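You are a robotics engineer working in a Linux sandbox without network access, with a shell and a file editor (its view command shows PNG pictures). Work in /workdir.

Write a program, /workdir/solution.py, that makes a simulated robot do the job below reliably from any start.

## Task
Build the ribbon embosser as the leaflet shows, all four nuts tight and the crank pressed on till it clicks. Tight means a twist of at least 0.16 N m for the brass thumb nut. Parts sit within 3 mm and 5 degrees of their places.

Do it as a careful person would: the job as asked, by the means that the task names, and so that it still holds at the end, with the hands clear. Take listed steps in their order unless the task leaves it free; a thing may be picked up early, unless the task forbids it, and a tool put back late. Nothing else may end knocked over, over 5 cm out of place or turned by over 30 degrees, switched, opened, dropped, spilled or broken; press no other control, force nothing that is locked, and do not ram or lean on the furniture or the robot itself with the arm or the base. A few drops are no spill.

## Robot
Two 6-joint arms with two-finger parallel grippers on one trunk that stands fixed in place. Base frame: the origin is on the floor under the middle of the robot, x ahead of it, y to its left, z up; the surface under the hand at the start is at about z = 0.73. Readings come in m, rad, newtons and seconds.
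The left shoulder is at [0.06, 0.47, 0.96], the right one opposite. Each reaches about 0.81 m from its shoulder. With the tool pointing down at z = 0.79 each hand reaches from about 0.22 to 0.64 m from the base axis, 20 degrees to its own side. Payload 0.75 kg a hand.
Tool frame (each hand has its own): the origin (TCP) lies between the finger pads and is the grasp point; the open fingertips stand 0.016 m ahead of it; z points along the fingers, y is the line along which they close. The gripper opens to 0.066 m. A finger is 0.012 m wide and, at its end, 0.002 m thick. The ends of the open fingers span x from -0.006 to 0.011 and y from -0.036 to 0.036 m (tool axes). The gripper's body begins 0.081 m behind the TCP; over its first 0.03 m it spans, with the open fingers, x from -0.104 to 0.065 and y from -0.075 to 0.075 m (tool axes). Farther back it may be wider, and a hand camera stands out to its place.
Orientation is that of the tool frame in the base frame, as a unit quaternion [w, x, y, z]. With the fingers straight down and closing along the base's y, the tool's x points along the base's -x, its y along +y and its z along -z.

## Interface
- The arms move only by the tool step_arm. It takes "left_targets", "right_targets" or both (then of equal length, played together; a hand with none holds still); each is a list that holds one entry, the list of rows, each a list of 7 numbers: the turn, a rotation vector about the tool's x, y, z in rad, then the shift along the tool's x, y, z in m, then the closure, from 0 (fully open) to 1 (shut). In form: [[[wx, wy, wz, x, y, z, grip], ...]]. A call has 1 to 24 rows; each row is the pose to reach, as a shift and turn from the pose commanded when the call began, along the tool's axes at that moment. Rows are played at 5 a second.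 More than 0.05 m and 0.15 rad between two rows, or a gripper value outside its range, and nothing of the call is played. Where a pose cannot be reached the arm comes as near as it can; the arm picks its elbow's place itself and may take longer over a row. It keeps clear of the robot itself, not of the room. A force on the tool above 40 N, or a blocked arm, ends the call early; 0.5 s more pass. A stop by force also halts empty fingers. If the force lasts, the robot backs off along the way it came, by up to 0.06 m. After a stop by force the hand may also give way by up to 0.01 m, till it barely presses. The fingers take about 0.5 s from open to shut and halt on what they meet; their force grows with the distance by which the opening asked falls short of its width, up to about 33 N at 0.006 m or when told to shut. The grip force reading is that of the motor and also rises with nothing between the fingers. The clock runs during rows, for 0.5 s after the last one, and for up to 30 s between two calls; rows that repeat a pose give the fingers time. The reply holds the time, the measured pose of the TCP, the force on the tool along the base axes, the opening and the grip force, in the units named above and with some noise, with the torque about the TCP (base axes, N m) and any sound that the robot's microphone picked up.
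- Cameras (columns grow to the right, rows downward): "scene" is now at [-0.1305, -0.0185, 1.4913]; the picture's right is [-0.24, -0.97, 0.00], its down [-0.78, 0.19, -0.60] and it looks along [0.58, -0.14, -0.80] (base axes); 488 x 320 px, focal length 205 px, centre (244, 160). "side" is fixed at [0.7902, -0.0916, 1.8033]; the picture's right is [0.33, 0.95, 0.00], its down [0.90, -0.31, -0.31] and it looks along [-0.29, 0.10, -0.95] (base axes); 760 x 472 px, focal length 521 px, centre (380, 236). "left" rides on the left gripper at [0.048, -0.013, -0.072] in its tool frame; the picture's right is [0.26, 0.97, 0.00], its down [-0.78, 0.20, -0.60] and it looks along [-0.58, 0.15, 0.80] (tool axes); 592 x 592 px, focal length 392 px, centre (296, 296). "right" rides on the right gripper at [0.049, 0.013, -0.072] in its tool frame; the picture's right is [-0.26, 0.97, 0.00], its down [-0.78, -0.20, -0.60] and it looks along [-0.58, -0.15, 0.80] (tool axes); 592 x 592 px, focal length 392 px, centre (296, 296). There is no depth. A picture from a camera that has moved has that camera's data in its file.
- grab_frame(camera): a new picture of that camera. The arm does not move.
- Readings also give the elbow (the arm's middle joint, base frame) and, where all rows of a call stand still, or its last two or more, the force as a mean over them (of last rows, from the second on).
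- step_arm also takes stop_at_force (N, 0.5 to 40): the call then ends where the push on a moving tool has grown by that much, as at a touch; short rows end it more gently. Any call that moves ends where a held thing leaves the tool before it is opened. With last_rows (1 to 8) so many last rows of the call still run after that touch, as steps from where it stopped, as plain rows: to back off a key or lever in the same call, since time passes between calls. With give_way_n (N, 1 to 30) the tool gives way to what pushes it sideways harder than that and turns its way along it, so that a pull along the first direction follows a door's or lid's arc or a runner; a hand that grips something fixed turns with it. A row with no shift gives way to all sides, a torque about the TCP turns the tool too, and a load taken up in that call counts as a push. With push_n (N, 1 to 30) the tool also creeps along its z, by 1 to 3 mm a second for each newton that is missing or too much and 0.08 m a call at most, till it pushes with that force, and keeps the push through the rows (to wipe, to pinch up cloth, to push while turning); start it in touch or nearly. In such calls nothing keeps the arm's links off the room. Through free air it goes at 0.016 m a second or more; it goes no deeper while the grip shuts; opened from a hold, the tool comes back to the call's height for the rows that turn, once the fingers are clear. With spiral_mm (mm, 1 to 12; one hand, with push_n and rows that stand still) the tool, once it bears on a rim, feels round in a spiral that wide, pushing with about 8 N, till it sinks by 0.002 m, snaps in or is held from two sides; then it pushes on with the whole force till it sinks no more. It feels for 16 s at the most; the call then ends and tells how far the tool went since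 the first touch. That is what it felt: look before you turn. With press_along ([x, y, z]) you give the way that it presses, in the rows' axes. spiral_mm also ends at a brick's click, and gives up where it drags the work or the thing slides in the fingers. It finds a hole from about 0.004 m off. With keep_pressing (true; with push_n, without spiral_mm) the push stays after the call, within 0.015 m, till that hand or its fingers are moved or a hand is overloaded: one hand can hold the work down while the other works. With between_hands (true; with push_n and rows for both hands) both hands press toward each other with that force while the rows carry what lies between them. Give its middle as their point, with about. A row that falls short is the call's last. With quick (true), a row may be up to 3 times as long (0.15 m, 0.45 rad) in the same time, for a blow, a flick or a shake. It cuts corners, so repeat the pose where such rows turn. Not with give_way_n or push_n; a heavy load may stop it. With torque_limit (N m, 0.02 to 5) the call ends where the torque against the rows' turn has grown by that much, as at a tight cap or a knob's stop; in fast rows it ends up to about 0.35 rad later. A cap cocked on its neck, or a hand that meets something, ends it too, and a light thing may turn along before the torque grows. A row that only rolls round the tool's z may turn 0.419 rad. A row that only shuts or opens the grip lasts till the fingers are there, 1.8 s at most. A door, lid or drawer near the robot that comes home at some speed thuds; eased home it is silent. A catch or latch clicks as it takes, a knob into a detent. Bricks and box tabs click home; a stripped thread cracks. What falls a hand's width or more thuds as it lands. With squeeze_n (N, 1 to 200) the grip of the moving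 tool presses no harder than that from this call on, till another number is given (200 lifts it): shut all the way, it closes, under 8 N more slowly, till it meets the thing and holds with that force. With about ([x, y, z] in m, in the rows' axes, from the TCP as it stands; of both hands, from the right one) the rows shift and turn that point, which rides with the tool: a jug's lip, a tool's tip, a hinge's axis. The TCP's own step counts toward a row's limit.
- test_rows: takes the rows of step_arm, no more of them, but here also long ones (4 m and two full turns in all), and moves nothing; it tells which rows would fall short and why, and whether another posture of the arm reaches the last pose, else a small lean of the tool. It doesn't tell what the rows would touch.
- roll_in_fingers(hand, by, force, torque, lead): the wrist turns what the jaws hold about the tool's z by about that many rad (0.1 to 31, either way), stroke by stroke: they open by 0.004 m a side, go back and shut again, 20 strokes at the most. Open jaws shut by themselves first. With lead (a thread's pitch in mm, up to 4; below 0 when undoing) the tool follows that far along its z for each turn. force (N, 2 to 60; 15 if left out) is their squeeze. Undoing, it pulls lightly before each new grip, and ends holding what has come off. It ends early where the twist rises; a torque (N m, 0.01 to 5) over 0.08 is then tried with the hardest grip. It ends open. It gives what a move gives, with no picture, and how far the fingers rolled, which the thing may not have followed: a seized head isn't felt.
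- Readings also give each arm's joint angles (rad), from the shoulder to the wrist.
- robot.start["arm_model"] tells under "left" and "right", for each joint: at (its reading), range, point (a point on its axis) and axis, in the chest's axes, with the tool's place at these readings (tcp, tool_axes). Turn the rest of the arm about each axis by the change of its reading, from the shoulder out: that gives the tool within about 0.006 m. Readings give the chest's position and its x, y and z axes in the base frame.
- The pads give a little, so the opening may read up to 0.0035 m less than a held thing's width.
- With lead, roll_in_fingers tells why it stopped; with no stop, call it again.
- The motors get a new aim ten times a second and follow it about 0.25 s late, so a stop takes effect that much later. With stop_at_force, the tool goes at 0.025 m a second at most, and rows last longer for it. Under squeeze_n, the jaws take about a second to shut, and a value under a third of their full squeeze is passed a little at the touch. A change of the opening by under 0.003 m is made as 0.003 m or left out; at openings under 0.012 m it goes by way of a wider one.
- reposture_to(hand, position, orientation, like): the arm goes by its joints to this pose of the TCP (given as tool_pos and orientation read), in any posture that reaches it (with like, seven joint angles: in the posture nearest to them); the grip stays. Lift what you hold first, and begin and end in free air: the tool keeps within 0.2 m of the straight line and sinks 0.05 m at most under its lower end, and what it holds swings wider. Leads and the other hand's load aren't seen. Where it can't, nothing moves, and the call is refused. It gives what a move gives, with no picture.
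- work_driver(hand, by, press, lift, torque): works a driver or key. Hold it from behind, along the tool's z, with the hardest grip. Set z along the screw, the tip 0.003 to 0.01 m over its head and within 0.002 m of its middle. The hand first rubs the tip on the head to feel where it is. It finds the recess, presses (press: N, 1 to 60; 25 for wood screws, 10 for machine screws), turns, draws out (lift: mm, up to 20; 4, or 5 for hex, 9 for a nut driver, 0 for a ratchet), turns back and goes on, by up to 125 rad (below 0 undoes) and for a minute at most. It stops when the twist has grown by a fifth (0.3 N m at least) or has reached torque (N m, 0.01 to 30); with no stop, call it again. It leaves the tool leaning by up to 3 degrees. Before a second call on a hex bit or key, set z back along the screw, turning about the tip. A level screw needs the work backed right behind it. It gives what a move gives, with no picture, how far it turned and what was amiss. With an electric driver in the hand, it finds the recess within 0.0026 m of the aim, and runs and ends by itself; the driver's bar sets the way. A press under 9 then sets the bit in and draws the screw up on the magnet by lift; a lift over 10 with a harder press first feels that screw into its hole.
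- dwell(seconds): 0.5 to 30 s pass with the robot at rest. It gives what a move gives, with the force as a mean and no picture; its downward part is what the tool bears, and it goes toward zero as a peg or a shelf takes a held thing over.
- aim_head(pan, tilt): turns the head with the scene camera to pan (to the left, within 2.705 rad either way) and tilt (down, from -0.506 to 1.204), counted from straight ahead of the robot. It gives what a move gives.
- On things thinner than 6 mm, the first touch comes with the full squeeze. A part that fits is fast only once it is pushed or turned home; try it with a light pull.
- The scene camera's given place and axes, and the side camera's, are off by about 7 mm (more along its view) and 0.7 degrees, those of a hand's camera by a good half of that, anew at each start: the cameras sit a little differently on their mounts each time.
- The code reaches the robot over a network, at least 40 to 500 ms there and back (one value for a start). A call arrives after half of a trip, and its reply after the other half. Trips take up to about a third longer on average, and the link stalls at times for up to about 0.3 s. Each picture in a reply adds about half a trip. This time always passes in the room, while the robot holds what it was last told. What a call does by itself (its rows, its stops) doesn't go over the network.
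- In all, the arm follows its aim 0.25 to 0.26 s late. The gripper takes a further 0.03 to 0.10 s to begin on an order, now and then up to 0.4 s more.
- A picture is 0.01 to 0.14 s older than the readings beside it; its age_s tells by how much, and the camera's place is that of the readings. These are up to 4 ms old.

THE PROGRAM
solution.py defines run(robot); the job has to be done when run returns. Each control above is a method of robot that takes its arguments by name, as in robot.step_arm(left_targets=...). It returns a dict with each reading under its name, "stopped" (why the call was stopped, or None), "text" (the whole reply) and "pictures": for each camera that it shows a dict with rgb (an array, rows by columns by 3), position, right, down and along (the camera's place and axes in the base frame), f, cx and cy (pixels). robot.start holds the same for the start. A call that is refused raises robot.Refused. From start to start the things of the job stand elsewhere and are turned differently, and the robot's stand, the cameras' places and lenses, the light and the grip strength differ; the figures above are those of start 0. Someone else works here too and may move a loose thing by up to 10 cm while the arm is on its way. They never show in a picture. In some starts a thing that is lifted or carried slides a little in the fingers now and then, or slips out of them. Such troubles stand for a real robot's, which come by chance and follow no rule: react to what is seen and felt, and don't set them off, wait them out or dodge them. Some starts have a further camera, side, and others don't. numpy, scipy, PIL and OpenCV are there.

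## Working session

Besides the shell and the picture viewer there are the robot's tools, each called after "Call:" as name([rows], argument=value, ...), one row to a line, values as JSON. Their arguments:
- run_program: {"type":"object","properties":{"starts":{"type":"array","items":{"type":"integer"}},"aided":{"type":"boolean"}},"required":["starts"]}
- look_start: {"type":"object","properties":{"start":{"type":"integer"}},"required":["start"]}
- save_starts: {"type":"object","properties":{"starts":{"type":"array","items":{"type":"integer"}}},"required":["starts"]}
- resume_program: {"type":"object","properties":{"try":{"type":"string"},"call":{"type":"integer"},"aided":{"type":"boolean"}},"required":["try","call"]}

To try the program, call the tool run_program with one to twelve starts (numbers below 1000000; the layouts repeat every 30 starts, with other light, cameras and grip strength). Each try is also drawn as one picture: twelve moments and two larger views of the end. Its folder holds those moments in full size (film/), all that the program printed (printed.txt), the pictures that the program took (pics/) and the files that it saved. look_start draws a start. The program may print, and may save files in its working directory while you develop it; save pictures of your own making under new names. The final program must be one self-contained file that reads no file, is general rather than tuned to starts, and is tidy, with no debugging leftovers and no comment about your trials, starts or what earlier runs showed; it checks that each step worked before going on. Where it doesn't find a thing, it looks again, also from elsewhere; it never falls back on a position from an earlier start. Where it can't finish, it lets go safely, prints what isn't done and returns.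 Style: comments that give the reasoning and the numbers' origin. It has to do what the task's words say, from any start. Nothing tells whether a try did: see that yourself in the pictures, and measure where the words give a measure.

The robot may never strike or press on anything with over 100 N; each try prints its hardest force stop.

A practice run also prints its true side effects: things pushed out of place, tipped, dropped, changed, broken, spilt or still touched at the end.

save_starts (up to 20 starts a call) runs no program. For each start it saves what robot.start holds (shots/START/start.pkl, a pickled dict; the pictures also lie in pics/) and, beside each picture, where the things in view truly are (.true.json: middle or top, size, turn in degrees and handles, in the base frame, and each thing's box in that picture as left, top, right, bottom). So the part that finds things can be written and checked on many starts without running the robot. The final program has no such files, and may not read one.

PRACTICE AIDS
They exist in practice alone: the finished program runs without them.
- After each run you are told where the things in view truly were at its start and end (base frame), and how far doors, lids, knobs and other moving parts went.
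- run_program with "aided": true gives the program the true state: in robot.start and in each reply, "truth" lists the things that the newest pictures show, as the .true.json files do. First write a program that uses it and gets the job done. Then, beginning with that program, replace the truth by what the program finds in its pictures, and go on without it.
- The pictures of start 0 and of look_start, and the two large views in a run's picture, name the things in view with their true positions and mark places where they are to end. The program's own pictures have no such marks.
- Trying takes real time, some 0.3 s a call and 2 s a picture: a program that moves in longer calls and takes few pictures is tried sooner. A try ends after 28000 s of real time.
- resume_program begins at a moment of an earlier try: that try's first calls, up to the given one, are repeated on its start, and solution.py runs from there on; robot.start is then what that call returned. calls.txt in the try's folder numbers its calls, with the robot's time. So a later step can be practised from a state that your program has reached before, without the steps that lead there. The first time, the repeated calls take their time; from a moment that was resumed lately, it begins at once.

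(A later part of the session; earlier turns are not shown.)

```bash
cd /workdir; cat runs/013_start0/log.txt; grep -h "SERVO\|frame \[" runs/013_start2*/log.txt
```

```text
5   TEXT step_arm None ["left joints allow a turn about the tool's z of: [3.84, -2.094]"]
7   TEXT step_arm None ["left joints allow a turn about the tool's z of: [3.84, -2.094]"]
8   find mount_camera score 0.76 n 524 shift [ 2.64  3.92 -4.1 ] turn [-0.37 -0.17 -0.29]
9   TEXT step_arm None ["left joints allow a turn about the tool's z of: [3.84, -2.094]"]
10   find mount_camera score 0.58 n 648 shift [-0.22  0.22 -0.11] turn [ 0.05  0.12 -0.09]
11   TEXT step_arm None ["left joints allow a turn about the tool's z of: [3.84, -2.094]"]
12   find mount_camera score 0.65 n 492 shift [ 0.11 -0.02 -0.03] turn [-0.02 -0.08  0.01]
13   TEXT step_arm None ["left joints allow a turn about the tool's z of: [3.84, -2.094]"]
14   find <genexpr> score 0.56 n 1190 shift [-12.14 -16.03  -5.04] turn [-0.43  3.86  1.5 ]
14   find <genexpr> score 0.56 n 1191 shift [-12.13 -16.    -5.05] turn [-0.54  3.84 -3.49]
14   find <genexpr> score 0.56 n 1192 shift [-12.16 -16.01  -4.99] turn [-0.25  3.87  6.49]
15   TEXT step_arm None ["left joints allow a turn about the tool's z of: [4.189, -1.745]"]
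16   find <genexpr> score 0.60 n 1298 shift [ 2.4   7.25 -3.68] turn [1.03 0.45 0.53]
17   TEXT step_arm None ["left joints allow a turn about the tool's z of: [3.316, -2.618]"]
18   find <genexpr> score 0.56 n 1283 shift [-0.67  0.35  1.83] turn [-0.03  0.14  0.05]
19   TEXT step_arm None ["left joints allow a turn about the tool's z of: [3.491, -2.443]"]
20   find <genexpr> score 0.61 n 1645 shift [ 0.03  0.57 -0.38] turn [-0.09 -0.22  0.13]
21   TEXT step_arm None ["left joints allow a turn about the tool's z of: [4.363, -1.745]"]
22   find <genexpr> score 0.55 n 1425 shift [-0.37 -0.62 -0.03] turn [-0.14  0.02  0.08]
23   TEXT step_arm None ["left joints allow a turn about the tool's z of: [3.142, -2.967]"]
24   TEXT step_arm None ["right joints allow a turn about the tool's z of: [2.094, -3.84]"]
26   TEXT step_arm None ["right joints allow a turn about the tool's z of: [2.094, -3.84]"]
27   find mount_camera score 0.80 n 518 shift [-2.13 -4.69 -5.1 ] turn [-0.36  0.31  0.01]
28   TEXT step_arm None ["right joints allow a turn about the tool's z of: [2.094, -3.84]"]
29   find mount_camera score 0.61 n 687 shift [ 0.13  0.07 -0.14] turn [-0.02 -0.06  0.04]
30   TEXT step_arm None ["right joints allow a turn about the tool's z of: [2.094, -3.84]"]
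31   find mount_camera score 0.54 n 743 shift [ 0.19 -0.05 -0.01] turn [-0.04 -0.11  0.07]
31   find mount_camera score 0.56 n 744 shift [ 0.12 -0.04 -0.02] turn [-0.03 -0.07  0.05]
32   TEXT step_arm None ["right joints allow a turn about the tool's z of: [2.094, -3.84]"]
33   find <genexpr> score 0.54 n 1153 shift [ -0.8  -10.62 -10.42] turn [-3.29 -2.65  1.55]
33   find <genexpr> score 0.54 n 1152 shift [ -0.77 -10.62 -10.46] turn [-3.15 -2.81 -3.43]
33   find <genexpr> score 0.54 n 1152 shift [ -0.77 -10.59 -10.44] turn [-2.98 -2.94 -8.42]
34   TEXT step_arm None ["right joints allow a turn about the tool's z of: [2.269, -3.665]"]
35   find <genexpr> score 0.51 n 1297 shift [-0.48 -1.68 -0.32] turn [-0.64  0.18 -0.1 ]
36   TEXT step_arm None ["right joints allow a turn about the tool's z of: [2.443, -3.491]"]
37   find <genexpr> score 0.57 n 1362 shift [-2.27 -2.83 -4.88] turn [-0.48  0.69  0.04]
38   TEXT step_arm None ["right joints allow a turn about the tool's z of: [3.491, -2.443]"]
39   find <genexpr> score 0.54 n 1701 shift [-0.12 -2.01 -0.19] turn [-0.24 -0.01  0.08]
40   TEXT step_arm None ["right joints allow a turn about the tool's z of: [1.745, -4.189]"]
41   find <genexpr> score 0.54 n 1357 shift [ 0.59 -0.29 -0.7 ] turn [ 0.15 -0.21 -0.02]
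41 frame [ -0.08  -0.19  -0.31 561.63  -2.63 741.16] cpu 5.814137927
41 [-0.47 -0.14  0.13  0.55 -1.88  3.61 -0.04  0.03  0.01 -0.62  0.47 -0.55]
41 [-1.81 -0.28 -0.07  3.46  0.7   0.8  -0.01  0.05  0.   -0.42 -0.31 -0.61]
42   TEXT step_arm None ["right joints allow a turn about the tool's z of: [2.967, -2.967]"]
43   TEXT step_arm None ["left joints allow a turn about the tool's z of: [3.491, -2.443]"]
44 SURVEY
44   find <genexpr> score 0.60 n 549 shift [-0.33  1.2   0.3 ] turn [ 0.6  -0.06  0.27]
45   TEXT step_arm None ["left joints allow a turn about the tool's z of: [3.491, -2.618]"]
46 SURVEY
46   find <genexpr> score 0.39 n 169 shift [-0.5   1.59  3.24] turn [-1.84  0.    0.13]
47   TEXT step_arm None ["left joints allow a turn about the tool's z of: [3.665, -2.269]"]
48 SURVEY
48   find <genexpr> score 0.00 n 0 shift [0. 0. 0.] turn [0. 0. 0.]
49   TEXT step_arm None ["left joints allow a turn about the tool's z of: [3.142, -2.967]"]
50   TEXT step_arm None ["right joints allow a turn about the tool's z of: [2.443, -3.491]"]
51 SURVEY
51   find <genexpr> score 0.63 n 413 shift [-0.14 -0.   -0.56] turn [-0.55  0.17 -0.34]
52   TEXT step_arm None ["right joints allow a turn about the tool's z of: [2.618, -3.316]"]
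53 SURVEY
53   find <genexpr> score 0.52 n 77 shift [-0.02 -2.58 -0.  ] turn [-0.47 -0.02  0.01]
54   TEXT step_arm None ["right joints allow a turn about the tool's z of: [2.443, -3.665]"]
55 SURVEY
55   find <genexpr> score 0.00 n 0 shift [0. 0. 0.] turn [0. 0. 0.]
55 frame [ -0.06  -0.19  -0.34 561.65  -2.38 741.13] cpu 7.736303846
55 [-0.45 -0.11  0.09  0.55 -1.83  3.64 -0.01  0.02  0.01 -0.63  0.5  -0.68]
55 [-1.79 -0.29 -0.05  3.46  0.66  0.8  -0.04  0.06  0.   -0.47 -0.39 -0.63]
56   TEXT step_arm None ["right joints allow a turn about the tool's z of: [2.967, -2.967]"]
57   TEXT step_arm None ["left joints allow a turn about the tool's z of: [3.84, -2.269]"]
58   TEXT step_arm None ["left joints allow a turn about the tool's z of: [3.84, -2.269]"]
59   TEXT step_arm None ["left joints allow a turn about the tool's z of: [3.84, -2.269]"]
60   TEXT step_arm None ["left joints allow a turn about the tool's z of: [3.84, -2.269]"]
61   TEXT step_arm None ["left joints allow a turn about the tool's z of: [3.84, -2.269]"]
62   TEXT step_arm None ["left joints allow a turn about the tool's z of: [3.84, -2.269]"]
63   TEXT step_arm None ["left joints allow a turn about the tool's z of: [3.84, -2.094]"]
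63 SERVO [4.39 1.34 0.93] [0.19 0.68 3.42] [-0.59  0.01  0.68] [ 1.42  0.48 -0.51] [ 1.3   0.27 -0.59] [-0.18 -0.71 -0.74] [-0.18 -1.28  0.37]
64   TEXT step_arm None ["left joints allow a turn about the tool's z of: [4.538, -1.571]"]
65   TEXT step_arm None ["left joints allow a turn about the tool's z of: [4.538, -1.396]"]
66   TEXT step_arm None ["left joints allow a turn about the tool's z of: [4.538, -1.396]"]
67   TEXT step_arm None ["left joints allow a turn about the tool's z of: [4.538, -1.396]"]
68   TEXT step_arm None ["left joints allow a turn about the tool's z of: [4.538, -1.396]"]
69   TEXT step_arm None ["left joints allow a turn about the tool's z of: [4.538, -1.396]"]
70   TEXT step_arm None ["left joints allow a turn about the tool's z of: [4.538, -1.396]"]
70 SERVO [-1.23  0.25 -2.62] [-0.71 -0.03  0.8 ] [-0.66 -1.5   0.51] [ 0.41 -0.69 -0.14] [ 0.71 -0.88  1.48] [0.66 0.72 1.46] [-1.69 -0.45 -0.83]
71   TEXT step_arm None ["left joints allow a turn about the tool's z of: [4.014, -2.094]"]
72   TEXT step_arm None ["left joints allow a turn about the tool's z of: [4.014, -1.92]"]
73   TEXT step_arm None ["left joints allow a turn about the tool's z of: [4.014, -1.92]"]
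74   TEXT step_arm None ["left joints allow a turn about the tool's z of: [4.014, -1.92]"]
75   TEXT step_arm None ["left joints allow a turn about the tool's z of: [4.014, -1.92]"]
76   TEXT step_arm None ["left joints allow a turn about the tool's z of: [4.014, -1.92]"]
77   TEXT step_arm None ["left joints allow a turn about the tool's z of: [4.014, -1.92]"]
77 SERVO [-1.36  0.91 -0.23] [-0.53 -0.64 -1.29] [-0.33 -1.49 -0.95] [ 0.42  0.35 -1.23] [ 0.42  0.36 -0.73] [ 0.33  0.66 -0.23] [0.16 1.02 0.9 ]
78   TEXT step_arm None ["left joints allow a turn about the tool's z of: [3.665, -2.269]"]
79   TEXT step_arm None ["left joints allow a turn about the tool's z of: [3.665, -2.269]"]
80   TEXT step_arm None ["left joints allow a turn about the tool's z of: [3.665, -2.269]"]
81   TEXT step_arm None ["left joints allow a turn about the tool's z of: [3.665, -2.269]"]
82   TEXT step_arm None ["left joints allow a turn about the tool's z of: [3.665, -2.269]"]
83   TEXT step_arm None ["left joints allow a turn about the tool's z of: [3.665, -2.269]"]
84   TEXT step_arm None ["left joints allow a turn about the tool's z of: [3.665, -2.269]"]
84 SERVO [ 1.55  1.8  -1.17] [-0.87 -2.16  2.82] [ 0.45  0.06 -0.66] [ 0.57  2.36 -0.17] [0.54 0.27 0.46] [ 1.31 -0.63  4.03] [-3.07  0.48 -4.76]
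85   TEXT step_arm None ["left joints allow a turn about the tool's z of: [3.142, -2.793]"]
86   TEXT step_arm None ["right joints allow a turn about the tool's z of: [1.92, -4.014]"]
87   TEXT step_arm None ["right joints allow a turn about the tool's z of: [1.92, -4.014]"]
88   TEXT step_arm None ["right joints allow a turn about the tool's z of: [1.92, -4.014]"]
89   TEXT step_arm None ["right joints allow a turn about the tool's z of: [1.92, -4.014]"]
90   TEXT step_arm None ["right joints allow a turn about the tool's z of: [1.92, -4.014]"]
91   TEXT step_arm None ["right joints allow a turn about the tool's z of: [1.92, -4.014]"]
92   TEXT step_arm None ["right joints allow a turn about the tool's z of: [1.92, -4.014]"]
92 SERVO [ 2.91 -5.32  0.22] [-1.35  0.51  0.18] [-1.36  1.63 -0.22] [-0.8   1.42 -0.19] [0.7  0.7  1.33] [0.77 0.56 2.45] [ 0.66  0.27 -0.77]
93   TEXT step_arm None ["right joints allow a turn about the tool's z of: [2.094, -4.014]"]
94   TEXT step_arm None ["right joints allow a turn about the tool's z of: [1.92, -4.014]"]
95   TEXT step_arm None ["right joints allow a turn about the tool's z of: [1.92, -4.014]"]
96   TEXT step_arm None ["right joints allow a turn about the tool's z of: [1.92, -4.014]"]
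97   TEXT step_arm None ["right joints allow a turn about the tool's z of: [1.92, -4.014]"]
98   TEXT step_arm None ["right joints allow a turn about the tool's z of: [1.92, -4.014]"]
99   TEXT step_arm None ["right joints allow a turn about the tool's z of: [1.92, -4.014]"]
99 SERVO [ 0.71  1.38 -2.4 ] [-1.16 -0.72 -2.21] [-0.25  0.45 -0.85] [-0.03 -1.38  0.03] [ 0.74 -0.76  1.31] [1.36 0.79 3.04] [0.71 0.35 0.71]
100   TEXT step_arm None ["right joints allow a turn about the tool's z of: [2.269, -3.665]"]
101   TEXT step_arm None ["right joints allow a turn about the tool's z of: [2.269, -3.84]"]
102   TEXT step_arm None ["right joints allow a turn about the tool's z of: [2.269, -3.84]"]
103   TEXT step_arm None ["right joints allow a turn about the tool's z of: [2.269, -3.84]"]
104   TEXT step_arm None ["right joints allow a turn about the tool's z of: [2.269, -3.84]"]
105   TEXT step_arm None ["right joints allow a turn about the tool's z of: [2.269, -3.84]"]
106   TEXT step_arm None ["right joints allow a turn about the tool's z of: [2.269, -3.84]"]
106 SERVO [ 0.74  0.2  -0.85] [ 0.64 -0.96  1.37] [-0.43 -0.56  1.78] [-0.42 -0.36 -1.2 ] [1.02 1.31 2.79] [-0.77  0.64  4.42] [-0.87  0.65 -1.68]
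107   TEXT step_arm None ["right joints allow a turn about the tool's z of: [1.92, -4.189]"]
108   TEXT step_arm None ["right joints allow a turn about the tool's z of: [1.92, -4.189]"]
109   TEXT step_arm None ["right joints allow a turn about the tool's z of: [1.745, -4.189]"]
110   TEXT step_arm None ["right joints allow a turn about the tool's z of: [1.745, -4.189]"]
111   TEXT step_arm None ["right joints allow a turn about the tool's z of: [1.745, -4.189]"]
112   TEXT step_arm None ["right joints allow a turn about the tool's z of: [1.745, -4.189]"]
113   TEXT step_arm None ["right joints allow a turn about the tool's z of: [1.745, -4.189]"]
113 SERVO [-1.27 -1.4  -1.05] [ 0.29 -0.54 -4.63] [0.74 0.4  0.29] [0.06 1.08 1.2 ] [-0.27  0.81  1.4 ] [-0.64 -1.17  1.09] [-0.19  0.15 -1.53]
43 frame [ -0.09  -0.08   0.01 558.02  49.99 740.89] cpu 5.532167309
57 frame [ -0.15  -0.06   0.06 557.66  49.6  740.19] cpu 7.3257688089999995
65 SERVO [1.26 0.86 1.99] [-0.08 -2.89  2.17] [-1.85 -1.5  -0.41] [-0.26 -0.33 -0.32] [ 0.43  0.37 -0.12] [0.43 0.26 1.07] [ 0.19  0.98 -1.42]
72 SERVO [0.26 0.41 2.23] [-0.26  1.46 -2.42] [ 0.12  0.31 -0.61] [-1.13 -0.89  0.54] [-0.05 -0.42  1.73] [ 0.24 -0.33  2.03] [-0.49  0.01 -1.8 ]
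79 SERVO [-0.7   2.03 -3.79] [ 0.55 -1.15  0.45] [-0.21 -0.77 -0.18] [-0.44 -0.64 -0.5 ] [ 0.99 -0.13  1.15] [ 1.32 -0.33  3.63] [ 0.1   0.09 -1.54]
86 SERVO [-1.18  0.14 -1.76] [-1.23  0.77 -1.37] [-0.4   0.17  0.5 ] [ 0.5  -0.02 -0.51] [ 0.5  -0.03 -0.41] [ 0.5  -0.03 -0.41] [-1.03  0.2   1.83]
94 SERVO [ 3.85 -3.12  3.62] [-0.6   1.19  3.19] [-0.16  0.58  2.68] [-0.26  0.48 -0.23] [-0.36  0.59 -0.42] [0.06 0.91 0.88] [-1.35 -0.44 -0.72]
101 SERVO [ 0.7  -1.05  0.57] [-1.21 -1.19 -2.55] [ 0.    0.76 -0.37] [0.79 0.65 2.5 ] [0.59 1.13 2.69] [-1.63 -0.42  1.87] [-1.42  0.62 -1.02]
108 SERVO [-0.21 -0.84 -1.88] [-0.1  -0.82 -4.48] [-0.67 -0.36  1.63] [-0.26  0.05  1.04] [-0.06  0.25  0.75] [0.04 0.55 0.45] [0.26 1.59 4.14]
115 SERVO [-1.59  0.57  0.16] [ 0.41 -0.36 -1.76] [-0.11 -0.93 -1.58] [-0.5  -0.23 -0.88] [1.02 1.25 2.23] [0.52 1.17 2.03] [-0.91 -0.98 -2.99]
42 frame [   0.04    0.      0.24  556.61 -149.55  739.13] cpu 5.615662747
56 frame [   0.03   -0.01    0.25  556.76 -148.96  738.64] cpu 7.472281107000001
64 SERVO [3.18 2.95 0.6 ] [ 1.69 -0.36  1.99] [ 0.35 -2.1   2.65] [-0.29  0.96 -0.81] [ 0.45 -0.74  1.35] [ 0.15 -0.64  1.15] [-0.82  0.91 -1.85]
71 SERVO [-2.41 -1.32 -3.36] [-1.58  0.12  0.2 ] [-0.1   0.09 -1.42] [0.57 0.53 2.15] [0.36 0.52 1.37] [0.37 0.53 1.06] [ 0.34  0.88 -0.94]
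78 SERVO [ 2.05  0.84 -0.15] [0.52 0.02 0.43] [-0.69 -0.21 -2.97] [-0.08 -0.41 -0.71] [-0.19 -0.93  0.59] [-0.07 -0.82  0.98] [-0.72  0.44 -1.61]
85 SERVO [1.64 0.67 0.99] [ 0.26  2.17 -1.9 ] [-0.7   0.01  1.34] [-0.21 -0.83  3.41] [-0.83 -0.95  2.73] [-0.85 -0.76  2.53] [ 0.2  -0.31  1.11]
93 SERVO [ 0.67 -1.36  2.56] [ 0.72 -1.33 -1.12] [ 0.05 -1.27  0.7 ] [-0.06  0.74  1.11] [-0.07  2.04  1.9 ] [-0.44 -0.58  1.62] [-0.03 -0.5  -0.97]
100 SERVO [ 1.03 -1.05  1.79] [-0.46  0.22 -1.2 ] [-0.03 -0.5  -0.19] [ 0.88 -0.81 -1.38] [ 0.48  0.79 -0.28] [ 0.27  1.59 -0.28] [-0.6  -0.64 -1.27]
107 SERVO [ 0.04 -0.81  1.31] [-1.34 -0.44 -0.7 ] [-1.12 -0.46 -0.89] [-0.02  0.34 -0.5 ] [0.08 0.34 0.  ] [0.98 0.14 0.8 ] [ 0.1  -0.77 -1.39]
114 SERVO [0.36 0.59 2.54] [-0.21 -0.05 -1.55] [ 0.01 -0.36 -0.64] [ 0.23 -0.38 -0.14] [ 0.23 -0.27  0.16] [ 0.33 -0.17  0.36] [ 0.44 -0.49 -0.73]
```

```bash
cd /workdir; ls; wc -l src/*.py dev/*.py
```

```text
__pycache__
dev
pics
runs
shots
solution.py
src
start0
   82 src/a_base.py
  146 src/b_solid.py
  197 src/c_view.py
   59 src/d_hand.py
  162 src/e_kit.py
  177 src/f_arm.py
   60 src/g_room.py
  205 src/h_bench.py
   21 dev/hand.py
   43 dev/hooks.py
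   66 dev/lib0.py
   12 dev/mont.py
   12 dev/plot.py
  119 dev/shapes.py
   24 dev/tail_a.py
   36 dev/util.py
 1421 total
```

```bash
cd /workdir; cat src/a_base.py src/b_solid.py src/c_view.py
```

```text
import copy
import itertools

import cv2
import numpy as np
from scipy.optimize import least_squares
from scipy.spatial import ConvexHull
from scipy.spatial.transform import Rotation

MM = 0.001
DEG = np.pi / 180
X, Y, Z = np.eye(3)


# ---------------------------------------------------------------- poses (4 x 4 matrices)

def pose(position=(0, 0, 0), axes=None):
    T = np.eye(4)
    T[:3, 3] = position
    if axes is not None:
        T[:3, :3] = axes
    return T


def turn(vector, about=(0, 0, 0)):
    """The turn by a rotation vector round a point."""
    R = cv2.Rodrigues(np.asarray(vector, float))[0]
    return pose(about - R @ about, R)


def spins(axis, angles):
    """A stack of turns round the x, y or z axis (0, 1 or 2)."""
    i, j = (axis + 1) % 3, (axis + 2) % 3
    T = np.tile(np.eye(4), np.shape(angles) + (1, 1))
    T[..., i, i] = T[..., j, j] = np.cos(angles)
    T[..., j, i] = np.sin(angles)
    T[..., i, j] = -T[..., j, i]
    return T


def inv(T):
    return pose(-T[:3, :3].T @ T[:3, 3], T[:3, :3].T)


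def apply(T, points):
    """Points moved by a pose, or by each pose of a stack."""
    shift = T[:3, 3] if T.ndim == 2 else T[..., None, :3, 3]
    return points @ np.swapaxes(T[..., :3, :3], -1, -2) + shift


def to_twist(T):
    """Rotation vector and shift, in the order that step_arm's rows have them."""
    return np.r_[Rotation.from_matrix(T[:3, :3]).as_rotvec(), T[:3, 3]]


def from_twist(v):
    return pose(v[3:]) @ turn(v[:3])


def between(A, B, share):
    return A @ from_twist(to_twist(inv(A) @ B) * share)


def apart(A, B):
    """Distance and angle between two poses."""
    v = to_twist(inv(A) @ B)
    return np.linalg.norm(v[3:]), np.linalg.norm(v[:3])


def unit(v):
    return v / np.maximum(np.linalg.norm(v, axis=-1, keepdims=True), 1e-12)


def swing(a, b):
    """The rotation vector of the shortest turn that takes direction a to direction b."""
    axis = np.cross(a, b) + 1e-9 * np.cross(a, np.roll(a, 1))       # any axis will do for opposites
    return unit(axis) * np.arctan2(np.linalg.norm(axis), np.dot(a, b))


def nearest_rotation(M):
    u, _, vt = np.linalg.svd(M)
    return u @ vt


# ---------------------------------------------------------------- solids
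# A piece is a closed surface: an array of triangles in mm, anticlockwise from outside.

def skin(rings, closed=False):
    """Triangles between successive rings of points."""
    a = np.asarray(rings, float)
    b = np.roll(a, -1, 0)
    if not closed:
        a, b = a[:-1], b[:-1]
    a2, b2 = np.roll(a, -1, 1), np.roll(b, -1, 1)
    return np.concatenate([np.stack([a, a2, b2], -2), np.stack([a, b2, b], -2)]).reshape(-1, 3, 3)


def loft(rings):
    """A body through a row of convex cross-sections, with flat ends."""
    rings = np.asarray(rings, float)
    ends = [np.broadcast_to(r.mean(0), r.shape) for r in (rings[0], rings[-1])]
    return skin([ends[0], *rings, ends[1]])


def block(half_x, half_y, z0, z1, at=(0, 0), bevel=0.0):
    """An upright box, its top edges bevelled if asked."""
    levels = [(z0, 0), (z1 - bevel, 0), (z1, bevel)] if bevel else [(z0, 0), (z1, 0)]
    return loft([[(at[0] + i * (half_x - b), at[1] + j * (half_y - b), z)
                  for i, j in ((1, 1), (-1, 1), (-1, -1), (1, -1))] for z, b in levels])


def slab(xs, lows, highs, y0, y1):
    """A profile, given by its lower and upper outline over x, drawn out along y."""
    return loft([[(x, y0, lo), (x, y1, lo), (x, y1, hi), (x, y0, hi)]
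                 for x, lo, hi in np.broadcast(xs, lows, highs)])


def turned(profile, at=(0, 0), sides=24):
    """A body turned round z from its (radius, z) outline, taken anticlockwise."""
    a = np.arange(sides) * 2 * np.pi / sides
    grow = 2 / (1 + np.cos(np.pi / sides))      # the polygon straddles the circle
    return skin([np.c_[at[0] + grow * r * np.cos(a), at[1] + grow * r * np.sin(a), np.full(sides, z)]
                 for r, z in profile], closed=profile[0][0] > 0)


def rod(radius, z0, z1, at=(0, 0), sides=24):
    return turned([(0, z0), (radius, z0), (radius, z1), (0, z1)], at, sides)


def along_y(piece):
    return apply(turn(-90 * DEG * X), piece)


def inside(triangles, points):
    """Which points lie within the closed surfaces, by the solid angle that these subtend."""
    total = np.zeros(len(points))
    for k in range(0, len(triangles), 64):
        a, b, c = unit(triangles[None, k:k + 64] - points[:, None, None]).transpose(2, 0, 1, 3)
        total += np.arctan2((a * np.cross(b, c)).sum(-1), 1 + (a * b + b * c + c * a).sum(-1)).sum(1)
    return total > np.pi


class Solid:
    """Pieces as the camera sees them: triangles that hide things, and points along the edges.

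    Holes are pieces turned inside out that only lend their edges.
    """

    def __init__(self, pieces, holes=(), spacing=1.0):
        pieces = [self._proper(p) for p in pieces]
        self.triangles = np.concatenate(pieces) * MM
        samples = []
        for k, piece in enumerate(pieces):
            s = self._edge_samples(piece, spacing)
            for other in pieces[:k] + pieces[k + 1:]:
                s = s[~self._swallowed(s, other)]
            samples.append(s)
        for hole in holes:
            s = self._edge_samples(self._proper(hole), spacing)
            samples.append(s[(s[:, 2] * s[:, 3]).sum(1) < 0.5])
        s = np.concatenate(samples)
        self.points, self.tangents, self.face_a, self.face_b = s[:, 0] * MM, s[:, 1], s[:, 2], s[:, 3]
        self.sharp = (self.face_a * self.face_b).sum(1) < np.cos(35 * DEG)
        self.spacing = spacing * MM
        self.corners = np.unique(self.triangles.reshape(-1, 3).round(6), axis=0)
        self.corners = self.corners[ConvexHull(self.corners).vertices]

    @staticmethod
    def _proper(piece):
        area = np.linalg.norm(np.cross(piece[:, 1] - piece[:, 0], piece[:, 2] - piece[:, 0]), axis=1)
        piece = piece[area > 1e-6]
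        return piece if np.linalg.det(piece).sum() > 0 else piece[:, ::-1]

    @staticmethod
    def _edge_samples(piece, spacing):
        """Rows of (point, tangent, one face's normal, the other's) wherever the surface bends."""
        normals = unit(np.cross(piece[:, 1] - piece[:, 0], piece[:, 2] - piece[:, 0]))
        faces, rows = {}, []
        for corners, normal in zip(piece.round(4).tolist(), normals):
            for a, b in zip(corners, corners[1:] + corners[:1]):
                faces.setdefault(tuple(sorted((tuple(a), tuple(b)))), []).append(normal)
        for (a, b), pair in faces.items():
            if len(pair) == 2 and pair[0] @ pair[1] < 0.999:
                a, way = np.array(a), np.subtract(b, a)
                n = max(1, round(np.linalg.norm(way) / spacing))
                row = np.tile([a, unit(way), *pair], (n, 1, 1))
                row[:, 0] += np.outer((np.arange(n) + 0.5) / n, way)
                rows.append(row)
        return np.concatenate(rows)

    @staticmethod
    def _swallowed(samples, other):
        """Edge points that lie within another piece, or flush with its surface."""
        p, a, b = samples[:, 0], samples[:, 2] * 0.02, samples[:, 3] * 0.02
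        near = np.all((p > other.min((0, 1)) - 0.1) & (p < other.max((0, 1)) + 0.1), 1)
        beside_a, beside_b, beyond = (inside(other, q[near]) for q in (p + a - b, p + b - a, p + a + b))
        near[near] = np.where(beyond, beside_a & beside_b, beside_a != beside_b)
        return near

    @staticmethod
    def joined(members):
        """One solid made of several, each given with its pose."""
        whole = copy.copy(members[0][0])
        for name in ("triangles", "points", "corners"):
            setattr(whole, name, np.concatenate([apply(T, getattr(s, name)) for s, T in members]))
        for name in ("tangents", "face_a", "face_b"):
            setattr(whole, name, np.concatenate([getattr(s, name) @ T[:3, :3].T for s, T in members]))
        whole.sharp = np.concatenate([s.sharp for s, _ in members])
        return whole

    def outline(self, eye):
        """Indices of the edge points that make a crease or a silhouette for an eye at that place."""
        ray = unit(eye - self.points)
        a, b = (ray * self.face_a).sum(1), (ray * self.face_b).sum(1)
        return np.flatnonzero((a * b < 0) | (self.sharp & (a > 0) & (b > 0)))


def hidden(points, triangles):
    """Which points are behind a triangle; all in the camera's frame."""
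    normals = np.cross(triangles[:, 1] - triangles[:, 0], triangles[:, 2] - triangles[:, 0])
    offset = (normals * triangles[:, 0]).sum(1)
    front = offset < 0
    triangles, normals, offset = triangles[front], normals[front], offset[front]
    points = (points - 0.4 * MM * unit(points)).astype(np.float32)      # a point doesn't hide itself
    covered = points @ normals.T.astype(np.float32) < offset.astype(np.float32)
    for k in range(3):
        covered &= points @ np.cross(triangles[:, k], triangles[:, k - 2]).T.astype(np.float32) <= 0
    return covered.any(1)


# ---------------------------------------------------------------- pictures

def sample(image, uv):
    uv = np.asarray(uv, np.float32)
    flat = cv2.remap(image, uv.reshape(len(uv), -1, 2), None, cv2.INTER_LINEAR, borderMode=cv2.BORDER_CONSTANT)
    return flat.reshape(uv.shape[:-1] + image.shape[2:])


class View:
    """A picture, its camera's pose, and what is known to block the sight."""

    def __init__(self, picture):
        self.rgb = np.asarray(picture["rgb"], np.float32)
        self.f = float(picture["f"])
        self.centre = np.array([picture["cx"], picture["cy"]]) - 0.5       # in pixel indices
        axes = np.array([picture[k] for k in ("right", "down", "along")], float).T
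        self.given = pose(picture["position"], nearest_rotation(axes))
        self.camera = self.given
        self.free = np.ones(self.rgb.shape[:2], np.float32)
        smooth = cv2.GaussianBlur(self.rgb, (0, 0), 0.8)
        self.dx, self.dy = (cv2.Scharr(smooth, -1, i, 1 - i) / 32 for i in (1, 0))
        # Most of a picture is plain, so the lower gradients tell its grain.
        self.grain = max(0.15, np.percentile(np.linalg.norm(self.dx[::3, ::3], axis=2), 40))
        self.edge_maps = {}

    def project(self, points):
        """Pixels of points given in the camera's frame."""
        return points[..., :2] / np.maximum(points[..., 2:], 1e-3) * self.f + self.centre

    def pixel(self, points):
        return self.project(apply(inv(self.camera), np.asarray(points, float)))

    def on_level(self, uv, z):
        """Where the rays through these pixels meet the level plane at height z."""
        uv = np.asarray(uv, float)
        rays = np.concatenate([(uv - self.centre) / self.f, np.ones(uv.shape[:-1] + (1,))], -1)
        rays = rays @ self.camera[:3, :3].T
        return self.camera[:3, 3] + rays * (z - self.camera[2, 3]) / np.minimum(rays[..., 2:], -1e-3)

    def cover(self, solid, T):
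        """The mask of the pixels that a solid covers."""
        triangles = apply(inv(self.camera) @ T, solid.triangles)
        mask = np.zeros(self.free.shape, np.uint8)
        for corners in self.project(triangles[(triangles[..., 2] > 2 * MM).all(1)]):
            cv2.fillConvexPoly(mask, (corners * 8).round().astype(np.int32), 1, shift=3)
        return mask

    def edges(self, solid, T, others=(), pitch=3.0):
        """A solid's visible edge points and their tangents, in its own frame, some pitch pixels apart."""
        M = inv(self.camera) @ T
        index = solid.outline(inv(M)[:3, 3])
        p = apply(M, solid.points[index])
        uv = self.project(p)
        keep = (p[:, 2] > 10 * MM) & np.all((uv > 4) & (uv < np.array(self.free.shape[::-1]) - 5), 1)
        if not keep.any():
            return np.zeros((0, 3)), np.zeros((0, 3))
        keep &= sample(self.free, uv) > 0.99
        # Thin out evenly: a point is kept with the share of the pitch that it stands for.
        t = solid.tangents[index] @ M[:3, :3].T
        length = np.linalg.norm(self.project(p + t * solid.spacing) - uv, axis=1)
        keep &= np.diff(np.floor(np.cumsum(np.minimum(length / pitch, 1) * keep)), prepend=0) > 0
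        index, p = index[keep], p[keep]
        for other, place in ((solid, T), *others):
            keep = ~hidden(p, apply(inv(self.camera) @ place, other.triangles))
            index, p = index[keep], p[keep]
        return solid.points[index], solid.tangents[index]

    def edge_map(self, slack):
        """For each of eight directions, how much more edge runs that way than others within slack pixels."""
        if slack not in self.edge_maps:
            xx, yy, xy = (cv2.blur(cv2.transform(a * b, np.ones((1, 3))), (3, 3))
                          for a, b in ((self.dx, self.dx), (self.dy, self.dy), (self.dx, self.dy)))
            size = np.sqrt(np.hypot(xx - yy, 2 * xy))
            clear = np.maximum(size - self.grain, 0) * (size > 0.8 * cv2.dilate(size, np.ones((3, 3)))) * self.free
            strength = clear / (clear + 4 * self.grain)
            cos, sin = ((xx - yy) / (size ** 2 + 1e-6), 2 * xy / (size ** 2 + 1e-6))
            wide = np.ones((2 * (slack // 2) + 1,) * 2)
            maps = np.array([cv2.GaussianBlur(cv2.dilate(
                strength * np.maximum(2.5 * (cos * float(np.cos(a)) + sin * float(np.sin(a))) - 1.5, 0), wide),
                (0, 0), slack / 2) for a in np.arange(8) * np.pi / 4])
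            maps -= maps.mean(0)
            maps[:, [0, -1]] = maps[:, :, [0, -1]] = 0
            self.edge_maps[slack] = maps
        return self.edge_maps[slack]

    def edge_peaks(self, uv, normal, reach):
        """Offsets along the normals at which the picture has edges, and their strengths (0 to 1)."""
        steps = np.arange(-reach - 1, reach + 2)
        tangent = normal @ [[0, 1], [-1, 0]]
        at = (uv[:, None, None] + steps[:, None, None] * normal[:, None, None]
              + np.array([-1.5, 0, 1.5])[:, None] * tangent[:, None, None])
        dx, dy = sample(self.dx, at).mean(2), sample(self.dy, at).mean(2)
        across, along = (np.linalg.norm(dx * d[:, 0, None, None] + dy * d[:, 1, None, None], axis=2)
                         for d in (normal, tangent))
        before, here, after = across[:, :-2], across[:, 1:-1], across[:, 2:]
        peak = (here >= before) & (here > after) & (sample(self.free, at[:, 1:-1, 1]) > 0.5)
        offset = steps[1:-1] + peak * 0.5 * (after - before) / np.maximum(2 * here - before - after, 1e-6)
        clear = np.maximum(here - 2 * along[:, 1:-1] - self.grain, 0) * peak
        return offset, clear / (clear + 3 * self.grain)


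class Match:
    """The edges that a picture offers round the outline of a solid at a guessed pose."""

    def __init__(self, view, solid, T, others, reach, pitch=3.0):
        self.view = view
        self.points, self.tangents = view.edges(solid, T, others, pitch)
        if len(self.points):
            M = inv(view.camera) @ T
            self.uv = view.project(apply(M, self.points))
            ahead = view.project(apply(M, self.points + self.tangents * 0.1 * MM))
            self.normal = unit(ahead - self.uv) @ [[0, -1], [1, 0]]
            self.offsets, self.strengths = view.edge_peaks(self.uv, self.normal, int(np.ceil(reach)))

    def pull(self, T, blur):
        """Each point's offset to the edges within about blur pixels, the trust in it, and the
        offset's derivative by a twist of the solid."""
        M = inv(self.view.camera) @ T
        p = apply(M, self.points)
        gap = self.offsets - ((self.view.project(p) - self.uv) * self.normal).sum(1)[:, None]
        w = self.strengths * np.exp(-0.5 * (gap / blur) ** 2)
        total = w.sum(1)
        slope = np.c_[self.normal, -(self.normal * p[:, :2]).sum(1) / p[:, 2]] * self.view.f / p[:, 2:]
        slope = slope @ M[:3, :3]
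        return ((w * gap).sum(1) / np.maximum(total, 1e-9), total / (total + 0.15),
                np.c_[np.cross(self.points, slope), slope])


def spread(T, shift, angle, axes=np.eye(3)):
    """Information matrix on a twist of T, from standard deviations along the given base axes."""
    B = np.kron(np.eye(2), axes.T @ T[:3, :3])
    return B.T @ np.diag(1 / np.r_[np.broadcast_to(angle, 3), np.broadcast_to(shift, 3)] ** 2) @ B


class Fit:
    """The pose at which a solid's edges lie on those of one or more pictures.

    It is drawn to the guess by the prior. The pictures' edges attract from reach pixels away at
    first, and from ever nearer. score is the share of the outline that ends up on an edge.
    """

    def __init__(self, views, solid, guess, prior, others=(), reach=8.0, start=None, pitch=3.0):
        T = guess if start is None else start
        self.score, self.count, self.information = 0.0, 0, prior
        blur = reach / 2
        while True:
            matches = [Match(v, solid, T, others, 2.5 * blur + 1, pitch) for v in views]
            matches = [m for m in matches if len(m.points)]
            if not matches:
                break
            for _ in range(5):
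                gap, trust, J = (np.concatenate(x) for x in zip(*(m.pull(T, blur) for m in matches)))
                # Neighbouring points share their errors, so each counts as a pixel or more unsure.
                w = trust / max(1.0, blur) ** 2
                self.information = prior + (J.T * w) @ J
                T = T @ from_twist(np.linalg.solve(self.information, J.T @ (w * gap) - prior @ to_twist(inv(guess) @ T)))
            if blur <= 0.8:
                self.score, self.count = float(np.mean(trust * np.exp(-gap ** 2))) / 0.85, len(trust)
                break
            blur = max(0.8, blur / 1.8)
        self.pose = T


DRAWS = np.random.default_rng(0).normal(size=(4000, 6)).astype(np.float32)


def scan(view, solid, guess, prior, others=(), slack=4, draws=2000):
    """Of random poses round a guess, the one whose outline meets most edges: (merit, pose)."""
    points, tangents = view.edges(solid, guess, others, pitch=slack + 1)
    if len(points) < 10:
        return 0.0, guess
    keep = np.linspace(0, len(points) - 1, min(len(points), 200)).astype(int)
    points, tangents = points[keep], tangents[keep]
    M = inv(view.camera) @ guess
    p = apply(M, points)
    uv = view.project(p)
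    way = view.project(apply(M, points + tangents * 0.1 * MM)) - uv
    direction = np.round(np.arctan2(way[:, 0], -way[:, 1]) * 8 / np.pi).astype(np.int32) % 8
    twists = DRAWS[:draws] @ np.linalg.cholesky(np.linalg.inv(prior)).T.astype(np.float32)
    maps = view.edge_map(slack)
    index = direction
    for k, size in ((1, maps.shape[1]), (0, maps.shape[2])):       # pixels move linearly with small twists
        slope = (M[k, :3] - p[:, k, None] / p[:, 2:] * M[2, :3]) * view.f / p[:, 2:]
        moved = twists @ np.c_[np.cross(points, slope), slope].T.astype(np.float32) + (uv[:, k] + 0.5).astype(np.float32)
        index = index * size + np.clip(moved, 0, size - 1).astype(np.int32)
    merit = maps.take(index).mean(1)
    return float(merit.max()), guess @ from_twist(twists[merit.argmax()].astype(float))


def find(view, solid, guess, prior, others=(), slack=4):
    """A fit that also succeeds when the guess is many pixels off."""
    rough = scan(view, solid, guess, prior / 1.5, others, 2 * slack)[1]
    finer = scan(view, solid, rough, prior * 6, others, slack)[1]
    fits = [Fit([view], solid, guess, prior, others, reach=1.5 * slack, start=start) for start in (finer, guess)]
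    return max(fits, key=lambda fit: fit.score)
```

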